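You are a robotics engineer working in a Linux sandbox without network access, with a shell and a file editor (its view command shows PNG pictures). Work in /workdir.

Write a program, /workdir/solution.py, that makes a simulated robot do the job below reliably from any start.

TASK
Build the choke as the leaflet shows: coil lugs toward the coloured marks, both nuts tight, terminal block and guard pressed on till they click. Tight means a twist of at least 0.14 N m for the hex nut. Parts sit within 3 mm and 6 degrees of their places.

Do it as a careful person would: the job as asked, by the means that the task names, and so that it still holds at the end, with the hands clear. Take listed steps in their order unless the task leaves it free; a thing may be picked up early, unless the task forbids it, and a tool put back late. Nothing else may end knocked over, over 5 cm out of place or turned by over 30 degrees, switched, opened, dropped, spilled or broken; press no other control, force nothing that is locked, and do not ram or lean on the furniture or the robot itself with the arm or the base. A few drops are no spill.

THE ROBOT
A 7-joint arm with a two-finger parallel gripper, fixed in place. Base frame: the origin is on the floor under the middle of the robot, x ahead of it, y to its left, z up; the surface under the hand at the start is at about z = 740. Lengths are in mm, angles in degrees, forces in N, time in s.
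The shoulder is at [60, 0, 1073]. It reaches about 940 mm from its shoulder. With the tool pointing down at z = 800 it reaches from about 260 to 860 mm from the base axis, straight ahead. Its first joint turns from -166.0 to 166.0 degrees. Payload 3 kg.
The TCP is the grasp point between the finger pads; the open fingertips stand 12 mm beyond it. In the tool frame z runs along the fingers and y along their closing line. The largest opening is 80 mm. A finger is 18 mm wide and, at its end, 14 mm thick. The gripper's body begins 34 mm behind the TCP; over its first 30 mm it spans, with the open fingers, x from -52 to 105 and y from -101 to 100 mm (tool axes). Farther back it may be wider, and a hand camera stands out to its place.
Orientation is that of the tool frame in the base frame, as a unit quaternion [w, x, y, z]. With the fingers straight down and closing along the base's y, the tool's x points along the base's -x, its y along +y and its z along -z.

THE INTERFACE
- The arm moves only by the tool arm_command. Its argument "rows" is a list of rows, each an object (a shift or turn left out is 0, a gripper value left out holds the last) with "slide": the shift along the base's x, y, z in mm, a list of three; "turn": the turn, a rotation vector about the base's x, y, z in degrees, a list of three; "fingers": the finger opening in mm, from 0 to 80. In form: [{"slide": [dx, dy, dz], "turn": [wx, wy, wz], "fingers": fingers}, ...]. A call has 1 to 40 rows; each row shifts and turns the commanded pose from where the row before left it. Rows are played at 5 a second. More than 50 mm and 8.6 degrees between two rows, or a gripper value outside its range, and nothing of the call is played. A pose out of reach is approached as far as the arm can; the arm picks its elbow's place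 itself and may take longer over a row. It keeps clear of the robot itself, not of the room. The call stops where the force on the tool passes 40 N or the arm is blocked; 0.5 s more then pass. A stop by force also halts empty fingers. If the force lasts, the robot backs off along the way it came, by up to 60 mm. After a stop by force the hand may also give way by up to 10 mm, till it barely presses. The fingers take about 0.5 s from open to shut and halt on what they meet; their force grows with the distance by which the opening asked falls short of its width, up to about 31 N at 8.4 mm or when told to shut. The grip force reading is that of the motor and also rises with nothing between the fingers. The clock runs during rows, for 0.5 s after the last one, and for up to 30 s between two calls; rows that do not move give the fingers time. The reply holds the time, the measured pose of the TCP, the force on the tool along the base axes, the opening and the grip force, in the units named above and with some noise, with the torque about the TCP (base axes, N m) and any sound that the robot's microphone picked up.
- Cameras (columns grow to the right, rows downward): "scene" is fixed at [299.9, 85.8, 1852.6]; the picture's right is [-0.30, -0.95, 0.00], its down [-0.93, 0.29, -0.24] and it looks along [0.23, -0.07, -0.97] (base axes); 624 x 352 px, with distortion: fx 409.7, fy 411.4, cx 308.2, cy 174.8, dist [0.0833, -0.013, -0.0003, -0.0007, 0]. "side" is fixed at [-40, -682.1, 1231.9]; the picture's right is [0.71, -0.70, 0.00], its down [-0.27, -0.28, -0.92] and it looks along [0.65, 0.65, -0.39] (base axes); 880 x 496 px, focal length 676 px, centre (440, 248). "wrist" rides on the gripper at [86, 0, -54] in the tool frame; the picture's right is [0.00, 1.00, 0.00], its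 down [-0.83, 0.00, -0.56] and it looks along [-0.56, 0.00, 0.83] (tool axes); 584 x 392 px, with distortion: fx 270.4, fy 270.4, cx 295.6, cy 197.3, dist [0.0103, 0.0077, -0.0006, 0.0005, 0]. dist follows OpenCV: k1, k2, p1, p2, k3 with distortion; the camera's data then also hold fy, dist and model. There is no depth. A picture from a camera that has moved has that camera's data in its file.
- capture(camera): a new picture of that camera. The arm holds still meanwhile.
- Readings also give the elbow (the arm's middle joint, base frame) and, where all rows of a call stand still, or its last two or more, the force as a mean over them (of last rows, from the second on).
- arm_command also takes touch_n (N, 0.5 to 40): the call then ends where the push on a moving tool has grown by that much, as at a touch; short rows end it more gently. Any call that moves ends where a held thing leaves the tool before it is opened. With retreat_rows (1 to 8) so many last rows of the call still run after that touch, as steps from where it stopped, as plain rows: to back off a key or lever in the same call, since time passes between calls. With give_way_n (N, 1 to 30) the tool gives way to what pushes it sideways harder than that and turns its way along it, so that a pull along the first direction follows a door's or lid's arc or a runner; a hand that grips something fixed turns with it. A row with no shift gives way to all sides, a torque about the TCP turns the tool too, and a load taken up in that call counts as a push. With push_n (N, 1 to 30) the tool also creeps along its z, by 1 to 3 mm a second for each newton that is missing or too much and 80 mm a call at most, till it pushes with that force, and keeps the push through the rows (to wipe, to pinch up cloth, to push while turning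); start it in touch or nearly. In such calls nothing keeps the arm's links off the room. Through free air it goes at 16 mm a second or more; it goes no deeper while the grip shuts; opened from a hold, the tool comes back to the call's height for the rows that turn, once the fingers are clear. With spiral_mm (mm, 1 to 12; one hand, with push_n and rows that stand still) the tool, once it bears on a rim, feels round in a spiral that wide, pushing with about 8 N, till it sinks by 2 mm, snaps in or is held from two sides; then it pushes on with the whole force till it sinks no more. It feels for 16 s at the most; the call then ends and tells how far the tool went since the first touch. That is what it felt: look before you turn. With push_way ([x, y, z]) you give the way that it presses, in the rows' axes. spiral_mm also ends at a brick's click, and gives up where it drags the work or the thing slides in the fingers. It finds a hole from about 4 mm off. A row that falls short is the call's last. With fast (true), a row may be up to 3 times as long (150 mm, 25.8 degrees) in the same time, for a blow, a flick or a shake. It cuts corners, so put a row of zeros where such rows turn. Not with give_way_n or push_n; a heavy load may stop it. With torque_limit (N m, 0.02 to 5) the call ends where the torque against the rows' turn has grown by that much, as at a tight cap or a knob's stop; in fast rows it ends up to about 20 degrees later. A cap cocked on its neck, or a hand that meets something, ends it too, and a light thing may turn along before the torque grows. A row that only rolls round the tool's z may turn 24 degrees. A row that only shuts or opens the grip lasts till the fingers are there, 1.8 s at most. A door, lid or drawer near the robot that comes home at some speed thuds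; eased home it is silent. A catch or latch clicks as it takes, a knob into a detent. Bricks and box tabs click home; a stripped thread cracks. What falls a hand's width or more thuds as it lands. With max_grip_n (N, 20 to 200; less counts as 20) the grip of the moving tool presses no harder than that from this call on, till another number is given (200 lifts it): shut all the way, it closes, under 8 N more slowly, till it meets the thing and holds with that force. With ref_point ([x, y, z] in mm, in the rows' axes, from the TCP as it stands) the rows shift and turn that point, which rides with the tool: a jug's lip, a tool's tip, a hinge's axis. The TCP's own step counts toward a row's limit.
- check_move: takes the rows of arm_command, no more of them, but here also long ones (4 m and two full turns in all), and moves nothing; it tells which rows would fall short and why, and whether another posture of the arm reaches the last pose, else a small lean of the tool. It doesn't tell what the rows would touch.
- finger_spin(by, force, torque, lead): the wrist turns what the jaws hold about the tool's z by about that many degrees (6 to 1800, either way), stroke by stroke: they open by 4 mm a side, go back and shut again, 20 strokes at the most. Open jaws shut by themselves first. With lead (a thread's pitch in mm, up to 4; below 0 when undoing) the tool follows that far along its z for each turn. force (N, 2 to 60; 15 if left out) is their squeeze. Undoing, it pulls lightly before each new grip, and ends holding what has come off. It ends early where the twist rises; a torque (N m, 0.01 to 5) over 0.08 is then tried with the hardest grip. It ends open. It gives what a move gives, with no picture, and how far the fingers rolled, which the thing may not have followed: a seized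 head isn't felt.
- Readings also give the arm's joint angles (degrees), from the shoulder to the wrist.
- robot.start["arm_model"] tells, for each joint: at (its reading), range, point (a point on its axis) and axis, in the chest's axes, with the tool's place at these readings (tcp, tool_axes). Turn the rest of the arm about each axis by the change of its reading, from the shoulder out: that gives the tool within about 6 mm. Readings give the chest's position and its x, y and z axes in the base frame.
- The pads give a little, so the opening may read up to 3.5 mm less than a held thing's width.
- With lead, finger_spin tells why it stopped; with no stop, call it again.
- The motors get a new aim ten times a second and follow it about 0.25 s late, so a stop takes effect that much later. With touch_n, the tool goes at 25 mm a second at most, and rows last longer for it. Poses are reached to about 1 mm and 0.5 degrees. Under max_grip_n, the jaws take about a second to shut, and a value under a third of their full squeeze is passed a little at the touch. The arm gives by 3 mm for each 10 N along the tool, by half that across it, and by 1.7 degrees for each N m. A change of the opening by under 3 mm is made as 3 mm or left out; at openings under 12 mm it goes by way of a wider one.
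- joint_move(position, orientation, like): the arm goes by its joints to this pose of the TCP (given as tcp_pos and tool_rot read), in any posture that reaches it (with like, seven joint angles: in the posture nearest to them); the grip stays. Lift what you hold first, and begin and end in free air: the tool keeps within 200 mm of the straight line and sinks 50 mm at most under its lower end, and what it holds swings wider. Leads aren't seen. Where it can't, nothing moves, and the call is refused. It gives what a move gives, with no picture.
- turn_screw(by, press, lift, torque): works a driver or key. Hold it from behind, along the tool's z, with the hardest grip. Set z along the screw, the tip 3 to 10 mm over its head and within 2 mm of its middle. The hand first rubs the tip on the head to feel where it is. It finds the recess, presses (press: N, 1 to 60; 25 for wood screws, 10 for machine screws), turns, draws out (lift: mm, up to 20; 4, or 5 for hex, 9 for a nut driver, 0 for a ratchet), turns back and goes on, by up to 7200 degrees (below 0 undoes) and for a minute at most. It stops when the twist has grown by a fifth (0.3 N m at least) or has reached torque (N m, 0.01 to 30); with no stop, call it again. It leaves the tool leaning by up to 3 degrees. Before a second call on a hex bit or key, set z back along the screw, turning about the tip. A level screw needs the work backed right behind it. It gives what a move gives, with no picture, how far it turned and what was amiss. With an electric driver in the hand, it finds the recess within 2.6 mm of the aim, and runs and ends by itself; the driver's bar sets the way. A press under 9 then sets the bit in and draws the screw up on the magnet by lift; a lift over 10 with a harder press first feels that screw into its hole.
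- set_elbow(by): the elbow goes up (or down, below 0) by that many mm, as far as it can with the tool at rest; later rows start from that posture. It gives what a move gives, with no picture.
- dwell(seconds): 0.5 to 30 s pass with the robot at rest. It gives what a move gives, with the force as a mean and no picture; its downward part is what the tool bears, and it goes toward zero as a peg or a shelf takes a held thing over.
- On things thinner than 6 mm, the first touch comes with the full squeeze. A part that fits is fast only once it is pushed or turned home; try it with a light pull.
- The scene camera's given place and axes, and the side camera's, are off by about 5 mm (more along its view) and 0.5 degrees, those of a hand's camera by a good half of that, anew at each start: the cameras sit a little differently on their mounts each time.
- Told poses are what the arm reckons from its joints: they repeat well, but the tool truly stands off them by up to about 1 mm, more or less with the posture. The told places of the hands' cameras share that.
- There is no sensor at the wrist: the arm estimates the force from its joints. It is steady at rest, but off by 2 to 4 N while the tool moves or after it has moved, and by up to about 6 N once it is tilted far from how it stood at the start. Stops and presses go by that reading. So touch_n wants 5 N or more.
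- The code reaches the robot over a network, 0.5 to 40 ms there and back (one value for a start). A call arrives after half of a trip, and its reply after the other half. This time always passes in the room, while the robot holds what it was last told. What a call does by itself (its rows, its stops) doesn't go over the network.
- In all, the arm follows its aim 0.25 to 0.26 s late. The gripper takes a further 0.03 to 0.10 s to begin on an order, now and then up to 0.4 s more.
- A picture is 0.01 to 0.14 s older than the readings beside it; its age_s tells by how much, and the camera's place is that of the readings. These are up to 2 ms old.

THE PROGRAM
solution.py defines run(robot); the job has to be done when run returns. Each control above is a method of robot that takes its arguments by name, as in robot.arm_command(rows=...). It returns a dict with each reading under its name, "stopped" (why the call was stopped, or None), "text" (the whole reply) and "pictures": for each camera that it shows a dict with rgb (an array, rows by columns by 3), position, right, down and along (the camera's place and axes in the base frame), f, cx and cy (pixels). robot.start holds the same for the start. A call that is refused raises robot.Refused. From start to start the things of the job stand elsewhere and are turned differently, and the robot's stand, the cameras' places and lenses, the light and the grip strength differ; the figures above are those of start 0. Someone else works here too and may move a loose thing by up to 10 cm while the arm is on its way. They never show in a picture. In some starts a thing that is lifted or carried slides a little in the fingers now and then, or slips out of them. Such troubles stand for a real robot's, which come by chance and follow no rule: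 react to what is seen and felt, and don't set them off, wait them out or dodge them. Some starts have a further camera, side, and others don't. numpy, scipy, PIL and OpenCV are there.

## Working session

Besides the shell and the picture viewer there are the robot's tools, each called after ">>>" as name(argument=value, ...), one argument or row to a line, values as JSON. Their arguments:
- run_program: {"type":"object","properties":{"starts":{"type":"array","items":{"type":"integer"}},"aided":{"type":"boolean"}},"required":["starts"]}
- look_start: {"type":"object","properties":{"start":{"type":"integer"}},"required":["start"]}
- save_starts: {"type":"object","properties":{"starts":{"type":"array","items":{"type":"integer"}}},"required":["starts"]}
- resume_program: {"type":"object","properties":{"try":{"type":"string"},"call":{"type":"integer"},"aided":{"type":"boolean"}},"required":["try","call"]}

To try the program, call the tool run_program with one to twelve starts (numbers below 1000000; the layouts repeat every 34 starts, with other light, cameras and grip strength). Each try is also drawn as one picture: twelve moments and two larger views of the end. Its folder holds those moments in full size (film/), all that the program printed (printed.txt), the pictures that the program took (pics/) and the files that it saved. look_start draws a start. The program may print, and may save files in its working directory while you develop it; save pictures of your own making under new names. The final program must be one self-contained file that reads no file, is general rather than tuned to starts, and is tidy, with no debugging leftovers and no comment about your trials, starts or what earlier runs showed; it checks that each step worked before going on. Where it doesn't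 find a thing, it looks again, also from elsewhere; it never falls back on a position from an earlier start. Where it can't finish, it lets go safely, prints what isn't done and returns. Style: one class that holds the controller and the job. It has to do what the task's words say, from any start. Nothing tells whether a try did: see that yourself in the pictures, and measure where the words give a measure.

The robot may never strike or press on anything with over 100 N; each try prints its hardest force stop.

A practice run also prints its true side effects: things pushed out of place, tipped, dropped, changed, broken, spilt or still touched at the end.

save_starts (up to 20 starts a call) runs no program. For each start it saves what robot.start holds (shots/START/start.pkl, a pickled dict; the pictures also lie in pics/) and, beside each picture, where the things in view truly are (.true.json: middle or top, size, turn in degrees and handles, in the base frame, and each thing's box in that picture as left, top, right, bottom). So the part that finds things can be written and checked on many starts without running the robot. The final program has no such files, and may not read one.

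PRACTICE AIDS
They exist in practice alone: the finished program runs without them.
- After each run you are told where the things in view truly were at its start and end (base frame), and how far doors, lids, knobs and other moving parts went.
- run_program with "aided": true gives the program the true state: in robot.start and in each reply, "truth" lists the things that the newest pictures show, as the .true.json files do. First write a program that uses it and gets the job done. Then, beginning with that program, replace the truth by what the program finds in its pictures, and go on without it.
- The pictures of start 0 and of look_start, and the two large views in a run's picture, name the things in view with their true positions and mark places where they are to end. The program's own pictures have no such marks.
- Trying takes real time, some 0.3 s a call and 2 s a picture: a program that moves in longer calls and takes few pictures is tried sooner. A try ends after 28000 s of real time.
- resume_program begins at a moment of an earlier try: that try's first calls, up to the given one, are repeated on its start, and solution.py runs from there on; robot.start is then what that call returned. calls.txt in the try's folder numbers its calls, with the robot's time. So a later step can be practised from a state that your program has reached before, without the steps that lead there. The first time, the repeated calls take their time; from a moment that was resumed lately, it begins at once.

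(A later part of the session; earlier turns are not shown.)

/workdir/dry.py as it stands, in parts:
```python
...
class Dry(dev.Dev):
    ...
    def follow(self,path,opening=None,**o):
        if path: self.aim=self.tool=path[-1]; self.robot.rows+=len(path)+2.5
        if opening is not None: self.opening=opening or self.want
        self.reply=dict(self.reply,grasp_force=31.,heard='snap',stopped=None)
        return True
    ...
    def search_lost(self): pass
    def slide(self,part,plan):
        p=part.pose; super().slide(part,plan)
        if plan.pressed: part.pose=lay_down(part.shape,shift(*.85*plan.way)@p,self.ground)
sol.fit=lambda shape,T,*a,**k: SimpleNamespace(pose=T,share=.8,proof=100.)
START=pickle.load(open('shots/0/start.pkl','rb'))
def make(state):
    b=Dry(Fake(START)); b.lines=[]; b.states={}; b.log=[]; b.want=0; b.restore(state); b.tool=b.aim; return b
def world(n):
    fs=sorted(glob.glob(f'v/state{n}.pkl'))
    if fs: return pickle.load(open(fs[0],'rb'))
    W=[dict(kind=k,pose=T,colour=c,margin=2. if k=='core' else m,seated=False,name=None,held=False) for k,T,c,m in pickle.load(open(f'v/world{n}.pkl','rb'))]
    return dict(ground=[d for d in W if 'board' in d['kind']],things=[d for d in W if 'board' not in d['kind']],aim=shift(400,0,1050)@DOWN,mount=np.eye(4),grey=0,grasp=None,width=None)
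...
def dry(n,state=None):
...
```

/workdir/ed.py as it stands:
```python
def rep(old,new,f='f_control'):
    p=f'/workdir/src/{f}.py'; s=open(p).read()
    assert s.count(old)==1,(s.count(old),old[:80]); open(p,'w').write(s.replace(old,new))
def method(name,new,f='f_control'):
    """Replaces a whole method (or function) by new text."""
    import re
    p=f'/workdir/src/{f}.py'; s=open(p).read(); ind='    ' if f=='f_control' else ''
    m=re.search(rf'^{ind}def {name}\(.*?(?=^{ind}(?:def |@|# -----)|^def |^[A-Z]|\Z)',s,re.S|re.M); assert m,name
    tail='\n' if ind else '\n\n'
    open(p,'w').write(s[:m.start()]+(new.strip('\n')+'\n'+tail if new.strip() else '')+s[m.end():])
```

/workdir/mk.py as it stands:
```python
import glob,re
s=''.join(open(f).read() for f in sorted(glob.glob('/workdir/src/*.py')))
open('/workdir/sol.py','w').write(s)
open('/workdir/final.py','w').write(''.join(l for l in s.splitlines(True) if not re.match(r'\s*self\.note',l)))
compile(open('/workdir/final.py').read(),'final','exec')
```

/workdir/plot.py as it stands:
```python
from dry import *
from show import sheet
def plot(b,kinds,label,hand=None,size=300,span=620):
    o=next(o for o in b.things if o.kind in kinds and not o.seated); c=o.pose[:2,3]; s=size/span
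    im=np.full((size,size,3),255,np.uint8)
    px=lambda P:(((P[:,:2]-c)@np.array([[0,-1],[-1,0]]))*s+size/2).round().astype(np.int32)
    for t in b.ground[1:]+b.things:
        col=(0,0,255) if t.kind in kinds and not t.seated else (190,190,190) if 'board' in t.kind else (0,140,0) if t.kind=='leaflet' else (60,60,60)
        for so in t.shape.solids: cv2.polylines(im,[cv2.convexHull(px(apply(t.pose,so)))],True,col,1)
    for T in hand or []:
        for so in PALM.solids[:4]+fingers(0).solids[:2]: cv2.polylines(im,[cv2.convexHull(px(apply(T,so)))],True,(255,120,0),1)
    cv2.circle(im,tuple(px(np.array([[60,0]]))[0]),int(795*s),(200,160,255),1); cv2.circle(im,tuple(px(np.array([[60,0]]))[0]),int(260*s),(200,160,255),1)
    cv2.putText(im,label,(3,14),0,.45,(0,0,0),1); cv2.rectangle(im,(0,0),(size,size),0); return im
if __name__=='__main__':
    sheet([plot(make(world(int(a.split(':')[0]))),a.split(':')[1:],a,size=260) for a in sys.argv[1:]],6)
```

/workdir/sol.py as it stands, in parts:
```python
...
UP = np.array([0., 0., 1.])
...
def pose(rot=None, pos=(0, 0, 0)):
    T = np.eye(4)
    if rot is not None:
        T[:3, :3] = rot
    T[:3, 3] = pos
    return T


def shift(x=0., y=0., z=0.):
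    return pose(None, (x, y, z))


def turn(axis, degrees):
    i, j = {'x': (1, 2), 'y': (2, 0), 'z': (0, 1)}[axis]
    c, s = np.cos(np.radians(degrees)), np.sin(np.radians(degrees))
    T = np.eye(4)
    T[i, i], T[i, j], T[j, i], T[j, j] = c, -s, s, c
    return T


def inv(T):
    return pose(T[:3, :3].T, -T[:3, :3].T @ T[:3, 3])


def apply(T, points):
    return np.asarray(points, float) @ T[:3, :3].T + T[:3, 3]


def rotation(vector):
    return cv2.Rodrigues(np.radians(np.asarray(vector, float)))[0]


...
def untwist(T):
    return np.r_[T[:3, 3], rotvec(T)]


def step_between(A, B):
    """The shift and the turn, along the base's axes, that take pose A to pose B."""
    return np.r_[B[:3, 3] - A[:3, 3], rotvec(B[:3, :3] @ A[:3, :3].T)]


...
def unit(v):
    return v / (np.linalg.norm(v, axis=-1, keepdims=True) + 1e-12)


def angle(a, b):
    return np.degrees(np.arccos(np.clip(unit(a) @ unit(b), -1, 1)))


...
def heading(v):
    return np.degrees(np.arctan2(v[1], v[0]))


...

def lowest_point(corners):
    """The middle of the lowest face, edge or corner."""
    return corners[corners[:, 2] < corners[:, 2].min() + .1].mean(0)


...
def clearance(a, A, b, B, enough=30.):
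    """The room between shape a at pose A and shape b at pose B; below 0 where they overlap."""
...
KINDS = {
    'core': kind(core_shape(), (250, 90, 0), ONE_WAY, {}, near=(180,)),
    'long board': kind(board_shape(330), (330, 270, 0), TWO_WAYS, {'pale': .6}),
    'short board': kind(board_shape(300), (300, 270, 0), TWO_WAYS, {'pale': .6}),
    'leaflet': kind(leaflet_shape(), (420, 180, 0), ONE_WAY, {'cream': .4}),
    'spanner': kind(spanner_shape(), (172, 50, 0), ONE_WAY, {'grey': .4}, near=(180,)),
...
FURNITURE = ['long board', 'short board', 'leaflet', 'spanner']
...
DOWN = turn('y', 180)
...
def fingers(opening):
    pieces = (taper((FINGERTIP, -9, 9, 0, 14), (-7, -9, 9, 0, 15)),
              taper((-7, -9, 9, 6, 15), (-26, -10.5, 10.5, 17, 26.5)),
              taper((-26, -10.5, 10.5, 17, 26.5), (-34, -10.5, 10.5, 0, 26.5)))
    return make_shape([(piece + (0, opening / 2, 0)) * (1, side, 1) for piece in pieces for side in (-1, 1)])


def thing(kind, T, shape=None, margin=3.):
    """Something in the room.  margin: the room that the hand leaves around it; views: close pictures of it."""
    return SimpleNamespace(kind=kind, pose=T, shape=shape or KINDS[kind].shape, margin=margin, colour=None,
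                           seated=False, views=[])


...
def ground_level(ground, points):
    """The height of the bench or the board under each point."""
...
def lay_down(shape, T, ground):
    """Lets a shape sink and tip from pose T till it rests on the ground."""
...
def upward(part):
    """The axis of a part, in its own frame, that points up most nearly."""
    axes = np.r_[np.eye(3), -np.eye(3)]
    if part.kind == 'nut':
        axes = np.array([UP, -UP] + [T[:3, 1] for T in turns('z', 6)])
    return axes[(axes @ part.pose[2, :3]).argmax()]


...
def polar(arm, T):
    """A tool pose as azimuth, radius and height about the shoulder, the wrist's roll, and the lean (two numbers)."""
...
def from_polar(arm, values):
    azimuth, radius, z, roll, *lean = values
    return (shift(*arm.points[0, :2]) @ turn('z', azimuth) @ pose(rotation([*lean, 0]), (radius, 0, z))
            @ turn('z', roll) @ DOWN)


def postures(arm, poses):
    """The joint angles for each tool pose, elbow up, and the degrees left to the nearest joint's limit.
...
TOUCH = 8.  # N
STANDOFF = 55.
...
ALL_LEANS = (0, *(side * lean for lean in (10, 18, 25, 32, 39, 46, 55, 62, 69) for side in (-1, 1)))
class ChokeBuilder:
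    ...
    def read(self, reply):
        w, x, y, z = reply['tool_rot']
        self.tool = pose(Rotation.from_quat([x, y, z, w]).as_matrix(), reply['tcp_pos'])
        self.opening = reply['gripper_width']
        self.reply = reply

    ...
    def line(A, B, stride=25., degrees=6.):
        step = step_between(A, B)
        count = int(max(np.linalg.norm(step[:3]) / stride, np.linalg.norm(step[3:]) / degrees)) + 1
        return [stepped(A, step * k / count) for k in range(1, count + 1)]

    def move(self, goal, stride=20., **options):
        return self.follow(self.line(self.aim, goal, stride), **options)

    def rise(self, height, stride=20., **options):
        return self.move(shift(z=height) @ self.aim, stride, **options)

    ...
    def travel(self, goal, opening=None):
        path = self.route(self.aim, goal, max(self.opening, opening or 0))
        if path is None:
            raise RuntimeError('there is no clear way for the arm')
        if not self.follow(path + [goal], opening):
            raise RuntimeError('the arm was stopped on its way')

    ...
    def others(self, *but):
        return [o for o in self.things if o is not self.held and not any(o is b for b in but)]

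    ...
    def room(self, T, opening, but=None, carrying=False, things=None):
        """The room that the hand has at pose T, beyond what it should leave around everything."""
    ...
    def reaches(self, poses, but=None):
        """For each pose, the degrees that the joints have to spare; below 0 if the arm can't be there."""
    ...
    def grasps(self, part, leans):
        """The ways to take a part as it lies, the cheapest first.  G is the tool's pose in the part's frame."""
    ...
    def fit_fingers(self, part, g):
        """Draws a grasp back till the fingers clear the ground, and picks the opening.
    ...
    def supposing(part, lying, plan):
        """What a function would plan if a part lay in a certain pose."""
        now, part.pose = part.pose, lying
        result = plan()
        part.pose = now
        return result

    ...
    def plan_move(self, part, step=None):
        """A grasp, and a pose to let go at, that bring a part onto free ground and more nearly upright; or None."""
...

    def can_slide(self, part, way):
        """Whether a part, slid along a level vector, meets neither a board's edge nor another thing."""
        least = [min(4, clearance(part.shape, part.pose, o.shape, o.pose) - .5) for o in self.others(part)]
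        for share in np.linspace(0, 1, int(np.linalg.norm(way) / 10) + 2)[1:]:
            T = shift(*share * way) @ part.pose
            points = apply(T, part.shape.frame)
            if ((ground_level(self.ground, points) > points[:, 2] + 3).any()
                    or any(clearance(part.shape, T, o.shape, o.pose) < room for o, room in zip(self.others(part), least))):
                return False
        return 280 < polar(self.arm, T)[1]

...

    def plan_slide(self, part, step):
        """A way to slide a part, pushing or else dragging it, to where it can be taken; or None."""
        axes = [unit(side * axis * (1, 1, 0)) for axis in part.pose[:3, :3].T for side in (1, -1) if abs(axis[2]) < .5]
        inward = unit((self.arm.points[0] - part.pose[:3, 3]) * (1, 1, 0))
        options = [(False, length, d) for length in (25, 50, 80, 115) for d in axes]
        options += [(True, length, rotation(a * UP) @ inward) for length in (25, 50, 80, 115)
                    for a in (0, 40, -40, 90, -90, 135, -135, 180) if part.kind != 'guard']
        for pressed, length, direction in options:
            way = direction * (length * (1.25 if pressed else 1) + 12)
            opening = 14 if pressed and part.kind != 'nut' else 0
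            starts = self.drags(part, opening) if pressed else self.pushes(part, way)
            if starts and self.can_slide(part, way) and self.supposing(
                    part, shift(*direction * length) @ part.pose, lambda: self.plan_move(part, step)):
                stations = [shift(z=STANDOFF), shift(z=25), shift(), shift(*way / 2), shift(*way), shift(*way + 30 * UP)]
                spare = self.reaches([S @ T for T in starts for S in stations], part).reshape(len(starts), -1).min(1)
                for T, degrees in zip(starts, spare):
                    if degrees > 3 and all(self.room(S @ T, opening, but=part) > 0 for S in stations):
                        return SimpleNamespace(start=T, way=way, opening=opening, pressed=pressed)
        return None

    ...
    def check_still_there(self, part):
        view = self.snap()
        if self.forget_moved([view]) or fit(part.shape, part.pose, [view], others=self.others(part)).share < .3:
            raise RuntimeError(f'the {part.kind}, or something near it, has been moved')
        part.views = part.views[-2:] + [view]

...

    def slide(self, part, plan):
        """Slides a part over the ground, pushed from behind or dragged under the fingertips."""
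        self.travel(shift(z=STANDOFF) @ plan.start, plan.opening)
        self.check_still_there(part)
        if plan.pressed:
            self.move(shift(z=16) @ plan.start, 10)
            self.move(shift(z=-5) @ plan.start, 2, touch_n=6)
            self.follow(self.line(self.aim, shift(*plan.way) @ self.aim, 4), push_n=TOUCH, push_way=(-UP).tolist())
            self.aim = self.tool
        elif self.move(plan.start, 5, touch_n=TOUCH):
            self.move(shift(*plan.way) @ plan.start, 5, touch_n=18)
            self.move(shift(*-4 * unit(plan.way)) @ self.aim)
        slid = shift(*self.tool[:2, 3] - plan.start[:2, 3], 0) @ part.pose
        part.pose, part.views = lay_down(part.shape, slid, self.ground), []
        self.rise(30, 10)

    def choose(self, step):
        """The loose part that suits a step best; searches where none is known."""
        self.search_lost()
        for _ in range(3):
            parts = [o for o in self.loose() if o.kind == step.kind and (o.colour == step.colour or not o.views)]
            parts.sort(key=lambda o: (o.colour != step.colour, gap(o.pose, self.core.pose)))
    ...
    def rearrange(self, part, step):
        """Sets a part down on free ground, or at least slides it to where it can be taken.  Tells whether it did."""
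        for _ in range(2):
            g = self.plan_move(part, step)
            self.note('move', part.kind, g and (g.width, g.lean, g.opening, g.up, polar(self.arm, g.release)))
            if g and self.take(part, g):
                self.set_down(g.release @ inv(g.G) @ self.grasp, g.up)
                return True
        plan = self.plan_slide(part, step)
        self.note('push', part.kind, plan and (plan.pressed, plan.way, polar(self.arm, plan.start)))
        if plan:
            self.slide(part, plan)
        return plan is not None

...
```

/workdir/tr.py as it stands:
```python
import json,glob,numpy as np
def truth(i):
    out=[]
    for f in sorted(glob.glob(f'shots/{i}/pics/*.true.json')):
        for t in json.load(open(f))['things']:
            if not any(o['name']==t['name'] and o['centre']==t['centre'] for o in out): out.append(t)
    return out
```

```bash
cd /workdir && python - <<'EOF'
from ed import *
method('can_slide','''
    def slid(self, part, motion):
        """Where a part comes to lie after a level motion; None if it would meet a board's edge or another thing."""
        near = [(o, min(4, clearance(part.shape, part.pose, o.shape, o.pose) - .5)) for o in self.others(part)]
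        count = int(np.abs(apply(motion(1) @ part.pose, part.shape.corners) - apply(part.pose, part.shape.corners)).max() / 3)
        T = part.pose
        for k in range(count + 1):
            T = motion(1 / (count + 1)) @ T
            points = apply(T, part.shape.frame)
            levels = ground_level(self.ground, points)
            if (levels > points[:, 2] + 4).any() or any(clearance(part.shape, T, o.shape, o.pose, 5) < least for o, least in near):
                return None
            if np.ptp(levels) > 1 or (points[:, 2] - levels).min() > 2:
                T = lay_down(part.shape, T, self.ground)
        return T
''')
method('pushes','''
    def pushes(self, part, at, motion):
        """Poses of the shut fingers just behind a point of a part, for pushing it through a motion."""
        ahead = unit(apply(motion(.01), at) - at)
        points = apply(part.pose, part.shape.frame)
        points = points[np.abs((points - at) @ np.cross(UP, ahead)) < 16]
        depth = (points - at) @ ahead
        behind, top = at + ahead * depth.min(), points[depth < depth.min() + 6, 2].max()
        poses = []
        for lean in (0, -15, 15, -30, 30):
            for a in (0, 180, 90, 270):
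                R = turn('z', heading(ahead) + a) @ DOWN @ turn('y', lean)
                tips = apply(R, np.concatenate(fingers(0).solids[:2]))
                low = lowest_point(tips)
                T = shift(*behind - low - ahead * (((tips - low) @ ahead).max() + 4)) @ R
                track = np.concatenate([apply(motion(share), tips + T[:3, 3]) for share in np.linspace(0, 1, 7)])
                level = ground_level(self.ground, track).max() + 2
                if level + 3 < top:
                    poses.append(shift(z=level - behind[2]) @ T)
        return poses
''')
method('drags','''
    def drags(self, part, at, opening):
        """Poses of the fingertips on top of a part, over a point of it."""
        top = at + part.pose[:3, :3] @ (upward(part) * KINDS[part.kind].half)
        turned = [turn('z', heading(top - self.arm.points[0]) + a) @ DOWN @ turn('y', lean)
                  for lean in (0, -20, 20, -35, 35, -48, 48) for a in range(0, 360, 30)]
        return [shift(*top - lowest_point(apply(R, fingers(opening).corners))) @ R for R in turned]

    def slides(self, part):
        """Level motions for a part, the simplest first: (whether it is dragged, where it is touched, the motion).

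        A long part that is touched near one end swings about the other.
        """
        middle = part.pose[:3, 3]
        axes = [unit(side * axis * (1, 1, 0)) for axis in part.pose[:3, :3].T for side in (1, -1) if abs(axis[2]) < .6]
        inward = unit((self.arm.points[0] - middle) * (1, 1, 0))
        compass = [rotation(a * UP) @ inward for a in (0, 40, -40, 90, -90, 135, -135, 180)]
        ends = [side * part.pose[:3, 0] * KINDS[part.kind].half[0] for side in (1, -1)]
        options = [(length + 90 * dragged, dragged, middle, level_motion(middle, length * direction, 0))
                   for length in (36, 60, 90, 130) for dragged in (False, True)
                   for direction in (compass if dragged else axes)]
        options += [(60 + 2 * abs(a) + 90 * dragged, dragged, middle + .65 * end, level_motion(middle - end, 0 * end, a))
                    for end in ends if np.hypot(*end[:2]) > 40 for dragged in (False, True)
                    for a in (20, -20, 35, -35, 55, -55)]
        return [option[1:] for option in sorted(options, key=lambda option: option[0])]
''')
method('plan_slide','''
    def plan_slide(self, part, step):
        """A way to push or drag a part to where it can be taken, even if it stops a little short; or None."""
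        for dragged, at, motion in self.slides(part):
            opening = 14 if dragged and part.kind != 'nut' else 0
            stations = [shift(z=STANDOFF), shift(z=25), shift(), motion(.5), motion(1), shift(z=30) @ motion(1)]
            starts = self.drags(part, at, opening) if dragged else self.pushes(part, at, motion)
            lying = self.slid(part, lambda share: motion(.8 * share)) if starts else None
            if lying is not None and self.supposing(part, lying, lambda: self.plan_move(part, step)) \\
                    and self.slid(part, motion) is not None:
                spare = self.reaches([S @ T for T in starts for S in stations], part).reshape(len(starts), -1).min(1)
                for T, degrees in zip(starts, spare):
                    if degrees > 3 and all(self.room(S @ T, opening, but=part) > 0 for S in stations):
                        return SimpleNamespace(start=T, motion=motion, opening=opening, dragged=dragged, lying=lying)
        return None
''')
method('slide','''
    def slide(self, part, plan):
        """Slides a part over the ground, pushed from behind or dragged under the fingertips."""
        self.travel(shift(z=STANDOFF) @ plan.start, plan.opening)
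        self.check_still_there(part)
        if plan.dragged:
            self.move(shift(z=16) @ plan.start, 10)
            self.move(shift(z=-5) @ plan.start, 2, touch_n=6)
        elif not self.move(plan.start, 5, touch_n=TOUCH):
            raise RuntimeError(f'the fingers met something beside the {part.kind}')
        count = len(self.line(self.aim, plan.motion(1) @ self.aim, 4, 2))
        path = [plan.motion(k / count) @ self.aim for k in range(1, count + 1)]
        if plan.dragged:
            self.follow(path, push_n=TOUCH, push_way=(-UP).tolist())
            self.aim = self.tool
        else:
            self.follow(path, touch_n=18)
            self.move(plan.motion(-1 / count) @ self.aim)
        part.pose, part.views = plan.lying, []
        self.rise(30, 10)
''')
rep("plan and (plan.pressed, plan.way, polar(self.arm, plan.start))","plan and (plan.dragged, step_between(part.pose, plan.lying), polar(self.arm, plan.start))")
rep("""def lowest_point(corners):""","""def level_motion(pivot, way, degrees):
    \"\"\"A function from a share of a shift, or of a turn about an upright axis, to the pose that makes it.\"\"\"
    return lambda share: shift(*pivot + share * way) @ turn('z', share * degrees) @ shift(*-pivot)


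def lowest_point(corners):""",'a_geometry')
s=open('/workdir/dry.py').read()
i=s.index("    def slide("); j=s.index("sol.fit=")
open('/workdir/dry.py','w').write(s[:i]+s[j:])
EOF
python mk.py;  export OMP_NUM_THREADS=1 OPENBLAS_NUM_THREADS=1; timeout 570 python dry.py all
```

```text
0: cpu 8 motion 467s setbacks 0 collar(50,0)
1: cpu 8 motion 456s setbacks 0 PUSH yoke bar(24,-10)
2: cpu 11 motion 464s setbacks 0 nut(13,10) PUSH block
3: cpu 8 motion 528s setbacks 0 coil(48,-18) PUSH bar bar(24,18) guard(33,10)
4: cpu 10 motion 497s setbacks 0 coil(48,25) collar(50,0) nut(15,-18)
5: cpu 10 motion 493s setbacks 0 collar(50,-10) PUSH block block(32,32)
6: cpu 17 motion 554s setbacks 0 coil(59,-46) DRAG nut nut(15,-25) PUSH block block(32,-10) guard(33,39)
7: cpu 9 motion 471s setbacks 0 nut(13,-10) block(32,10)
8: cpu 11 motion 538s setbacks 0 collar(52,-25) collar(50,0) yoke(22,32) yoke(24,-62) guard(33,10)
9: cpu 9 motion 478s setbacks 0 coil(48,0) block(32,25)
10: cpu 9 motion 475s setbacks 0 collar(50,0) bar(24,-25)
11: cpu 10 motion 487s setbacks 0 coil(48,0) bar(24,10)
12: cpu 11 motion 517s setbacks 0 nut(15,25) block(32,-32) guard(33,46)
13: cpu 13 motion 434s setbacks 2 coil(48,55)
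    FAIL clamp bar: the bar lies so that the hand cannot take it r=876 in core [388. 118.   4.] up [0. 0. 1.]
14: cpu 12 motion 491s setbacks 2 coil(48,0) collar(50,32) yoke(22,32) yoke(24,62)
    FAIL nut at the red end: the nut lies so that the hand cannot take it r=574 in core [-52. 339.  14.] up [0. 0. 1.]
15: cpu 14 motion 589s setbacks 0 coil(59,-25) collar(50,0) bar(24,-18) nut(15,0) PUSH block block(32,39) guard(33,-25)
16: cpu 11 motion 540s setbacks 0 coil(59,-25) coil(48,0) collar(50,32) guard(33,46)
17: cpu 12 motion 481s setbacks 0 PUSH yoke nut(13,10) guard(33,18)
18: TIMEOUT
19: cpu 10 motion 485s setbacks 0 nut(13,10)
20: cpu 8 motion 446s setbacks 2 coil(48,18) block(32,18)
    FAIL nut at the red end: search
21: cpu 10 motion 498s setbacks 1 collar(50,39) block(32,18)
22: cpu 11 motion 521s setbacks 2 coil(59,25) yoke(22,-32) yoke(24,-62) bar(24,18) nut(15,32)
    FAIL upper collar at the red mark: search
23: cpu 13 motion 539s setbacks 0 nut(13,10) nut(13,18) PUSH block block(32,25) guard(33,10)
24: cpu 10 motion 461s setbacks 0 nut(13,-10)
25: cpu 14 motion 547s setbacks 0 coil(48,0) collar(50,25) collar(50,-10) nut(13,18) PUSH block guard(33,-18)
26: cpu 14 motion 535s setbacks 0 coil(59,-25) DRAG collar collar(50,0) nut(13,-25) guard(33,10)
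27: cpu 15 motion 579s setbacks 0 coil(59,18) nut(13,-10) PUSH block block(32,-18) PUSH guard guard(33,-32)
28: cpu 16 motion 421s setbacks 4 nut(15,32) guard(33,-18)
    FAIL upper collar at the red mark: search
    FAIL clamp bar: the bar lies so that the hand cannot take it r=619 in core [146. 131.   9.] up [0. 0. 1.]
29: cpu 11 motion 527s setbacks 0 yoke(22,32) yoke(24,62) nut(13,-25)
30: cpu 11 motion 470s setbacks 0 nut(15,-32) PUSH block
31: cpu 11 motion 518s setbacks 0 coil(48,-10) collar(50,0) PUSH bar guard(33,25)
32: cpu 15 motion 525s setbacks 0 coil(48,0) nut(15,25) DRAG block block(32,18)
33: cpu 9 motion 475s setbacks 0 collar(50,0) nut(13,10)
```

```bash
cd /workdir; python - <<'EOF'
s=open('why.py').read(); s=s[:s.index("    axes=[")]+'''    print('  grasps',[(g.width,g.lean,b.fit_fingers(part,g)) for g in b.grasps(part,ALL_LEANS)][:12])
    rows=[]
    for dragged,at,m in b.slides(part):
        S=b.drags(part,at,14) if dragged else b.pushes(part,at,m)
        ly=b.slid(part,lambda s:m(.8*s))
        if ly is None: continue
        sp=b.reaches(S,part) if S else []; rm=max([b.room(T,14*dragged,but=part) for T,s in zip(S,sp) if s>3],default=-99)
        G=b.supposing(part,ly,lambda:b.grasps(part,ALL_LEANS)); gr=max([b.room(ly@g.G,g.width+5,but=part) for g in G],default=-99)
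        d=untwist(inv(part.pose)@ly)
        rows.append(f"{'D' if dragged else 'P'} {d[0]:.0f},{d[1]:.0f},{d[5]:.0f} r{polar(b.arm,ly)[1]:.0f} t{angle(ly[:3,2],UP):.0f} hand {rm:.0f} grasp {len(G)}/{gr:.0f}"+(' OK' if b.supposing(part,ly,lambda:b.plan_move(part,st)) else ''))
    print('  ',' | '.join(rows))
'''
open('why.py','w').write(s)
EOF
export OMP_NUM_THREADS=1 OPENBLAS_NUM_THREADS=1; timeout 500 python why.py 13:10 28:10; python - <<'EOF'
from dry import *
import plot; from show import sheet
b,s=dry(14); print([l for l in b.lines if 'nut' in l][:8]); b=make(world(14)); print([(o.kind,o.pose[:3,3].round()) for o in b.ground[1:]+b.things if o.kind in FURNITURE+['nut']])
EOF
```

```text
13:10 bar tilt 0.0 z 744.0 rel heading -97.0
  grasps []
   P 29,-0,0 r873 t0 hand -99 grasp 0/-99 | P -29,0,0 r880 t0 hand 1 grasp 0/-99 | P 0,29,0 r905 t0 hand 1 grasp 0/-99 | P 48,0,0 r871 t0 hand -99 grasp 0/-99 | P 0,48,0 r924 t0 hand 1 grasp 0/-99 | P 72,-0,0 r870 t0 hand -99 grasp 0/-99 | P -0,72,0 r948 t0 hand 1 grasp 0/-99 | P -5,33,16 r909 t0 hand 1 grasp 0/-99 | P 5,-33,16 r843 t0 hand -99 grasp 0/-99 | P 5,33,-16 r908 t0 hand -99 grasp 0/-99 | D 21,-20,0 r854 t0 hand 7 grasp 0/-99 | D -16,-24,0 r854 t0 hand 7 grasp 0/-99 | D 29,4,0 r877 t0 hand 7 grasp 0/-99 | D -29,-4,0 r877 t0 hand 7 grasp 0/-99 | D 18,23,0 r897 t0 hand 7 grasp 0/-99 | D -23,18,0 r897 t0 hand 7 grasp 0/-99 | D -4,29,0 r905 t0 hand 7 grasp 0/-99 | P 104,-0,0 r869 t0 hand -99 grasp 0/-99 | P 0,104,0 r979 t0 hand 1 grasp 0/-99 | P -14,55,28 r933 t0 hand 1 grasp 0/-99 | P 14,-55,28 r820 t0 hand -99 grasp 4/0 OK | P 14,55,-28 r930 t0 hand -99 grasp 0/-99 | D 48,6,0 r878 t0 hand 7 grasp 0/-99 | D 29,38,0 r911 t0 hand 7 grasp 0/-99 | D -38,29,0 r911 t0 hand 7 grasp 0/-99 | D -6,48,0 r924 t0 hand 7 grasp 0/-99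 | P -33,82,44 r962 t0 hand 1 grasp 0/-99 | P 33,82,-44 r954 t0 hand -99 grasp 0/-99 | D 71,9,0 r879 t0 hand 7 grasp 0/-99 | D 44,57,0 r928 t0 hand 7 grasp 0/-99 | D -9,71,0 r948 t0 hand 7 grasp 0/-99 | D -5,33,16 r909 t0 hand 7 grasp 0/-99 | D 5,-33,16 r843 t0 hand -99 grasp 0/-99 | D 5,33,-16 r908 t0 hand -99 grasp 0/-99 | D 103,13,0 r882 t0 hand 7 grasp 0/-99 | D 64,82,0 r953 t0 hand 7 grasp 0/-99 | D -13,103,0 r980 t0 hand 7 grasp 0/-99 | D -14,55,28 r933 t0 hand 7 grasp 0/-99 | D 14,-55,28 r820 t0 hand -99 grasp 4/0 OK | D 14,55,-28 r930 t0 hand -99 grasp 0/-99 | D -33,82,44 r962 t0 hand 7 grasp 0/-99 | D 33,82,-44 r954 t0 hand -99 grasp 0/-99
28:10 bar tilt 28.0 z 751.0 rel heading 105.0
  grasps []
   P 29,-1,0 r612 t20 hand 1 grasp 18/-6 | P -29,-1,0 r627 t20 hand 1 grasp 18/-6 | P -0,-27,0 r647 t20 hand 1 grasp 18/-9 | P 48,-1,0 r609 t20 hand 1 grasp 18/-6 | P -48,-1,0 r633 t20 hand 1 grasp 18/-6 | P -0,-44,0 r666 t19 hand 1 grasp 20/-9 | P 72,-1,0 r605 t20 hand 9 grasp 18/-6 | P -72,-1,0 r641 t20 hand 1 grasp 18/-6 | P -5,-30,-15 r652 t20 hand 1 grasp 18/-6 | P 5,-30,15 r650 t20 hand 1 grasp 16/-9 | D -28,5,0 r620 t20 hand 10 grasp 18/-6 | D 28,-8,0 r620 t20 hand 10 grasp 18/-10 | D -25,-14,0 r640 t20 hand 10 grasp 18/-6 | D 14,-23,0 r640 t19 hand 10 grasp 20/-9 | D -7,-26,0 r648 t19 hand 10 grasp 20/-10 | P 104,-1,0 r601 t22 hand 9 grasp 14/-6 | P -104,-1,0 r654 t20 hand 9 grasp 18/-6 | D -46,10,0 r621 t20 hand 10 grasp 16/-6 | D 46,-12,0 r621 t20 hand 10 grasp 18/-10 | D -42,-23,0 r654 t20 hand 10 grasp 18/-6 | D 24,-38,0 r654 t19 hand 10 grasp 20/-9 | D -12,-42,0 r667 t19 hand 10 grasp 19/-9 | D 70,-18,0 r623 t20 hand 10 grasp 18/-10 | D -62,-33,0 r672 t20 hand 10 grasp 16/-6 | D 36,-56,0 r672 t19 hand 10 grasp 20/-9 | D -19,-63,0 r691 t19 hand 10 grasp 15/-12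 | D -5,-30,-15 r652 t20 hand 14 grasp 18/-6 | D 5,-30,15 r650 t20 hand 14 grasp 16/-9 | D 101,-25,0 r628 t20 hand 10 grasp 18/-9 | D -90,-47,0 r697 t20 hand 10 grasp 12/-6
['STEP nut at the yellow end', 'STEP nut at the red end', 'SETBACK the nut lies so that the hand cannot take it', 'STEP nut at the red end', 'SETBACK the nut lies so that the hand cannot take it']
[('long board', array([ 466., -363.,  740.])), ('short board', array([461., 199., 740.])), ('leaflet', array([727., -19., 740.])), ('spanner', array([ 337., -366.,  748.])), ('nut', array([ 401., -461.,  754.])), ('nut', array([ 483., -378.,  753.]))]
```

```bash
cd /workdir && export OMP_NUM_THREADS=1; python - <<'EOF'
from dry import *
b=make(world(14))
for z in (760,875,915,980):
    J,s=postures(b.arm,[from_polar(b.arm,[0,r,z,0,0,0]) for r in (200,230,260,290,320,380)])
    print(z,[(int(j[1]),int(j[3]),int(j[5]),int(x)) for j,x in zip(J,s)])
import tr
R=[]
for n in range(34):
    t=next(t for t in tr.truth(n) if t['name'].endswith('core')); C=shift(*t['centre'])@turn('z',t['yaw'])
    R.append((int(min(np.hypot(*(apply(C,(x,0,0))[:2]-(60,0))) for x in(-105,105))),n))
print(sorted(R)[:8])
print(b.arm.points.round(),b.arm.at)
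EOF
```

```text
760 [(12, 177, -1, -10), (12, 177, -1, -10), (13, 176, -1, -10), (14, 171, -1, -10), (15, 166, -1, -10), (19, 156, 4, 2)]
875 [(-102, 177, 80, -10), (-40, 177, 33, -10), (-27, 177, 26, -10), (-20, 175, 24, -1), (-14, 170, 23, 3), (-4, 159, 25, 14)]
915 [(-76, 177, 63, -10), (-51, 177, 45, -10), (-38, 177, 38, -10), (-30, 174, 35, 0), (-23, 169, 33, 4), (-12, 159, 32, 14)]
980 [(-73, 177, 70, -10), (-60, 177, 61, -10), (-50, 175, 55, -1), (-41, 170, 51, 3), (-34, 165, 48, 8), (-21, 156, 45, 17)]
[(275, 14), (355, 22), (367, 19), (398, 27), (428, 25), (431, 6), (431, 32), (439, 21)]
[[  60.    0. 1073.]
 [  60.    0. 1073.]
 [-146.  -12. 1312.]
 [ -83.  -13. 1366.]
 [ 303.   -8. 1298.]
 [ 303.   -8. 1298.]
 [ 391.   -6. 1191.]] [  3.2  -40.73  -3.71 152.8   -2.58  67.87   1.28]
```

```bash
cd /workdir && wc -l src/*.py && ls
```

```text
  207 src/a_geometry.py
  180 src/b_parts.py
  143 src/c_vision.py
  138 src/d_search.py
   71 src/e_arm.py
 1067 src/f_control.py
 1806 total
M0.npy
M1.npy
__pycache__
cal0.pkl
dev.py
devsol.py
dry.py
ed.py
f2.py
f3.py
f4.py
f_control_old.py
final.py
fitdims.py
geo.py
keep.py
log0.pkl
log1.pkl
mk.py
mkworld.py
n.sh
pics
plot.py
r2
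runs
shots
show.py
sol.py
solution.py
src
start0
surv.py
sv.py
t1.py
t2.py
t3.py
tr.py
v
why.py
x.py
```

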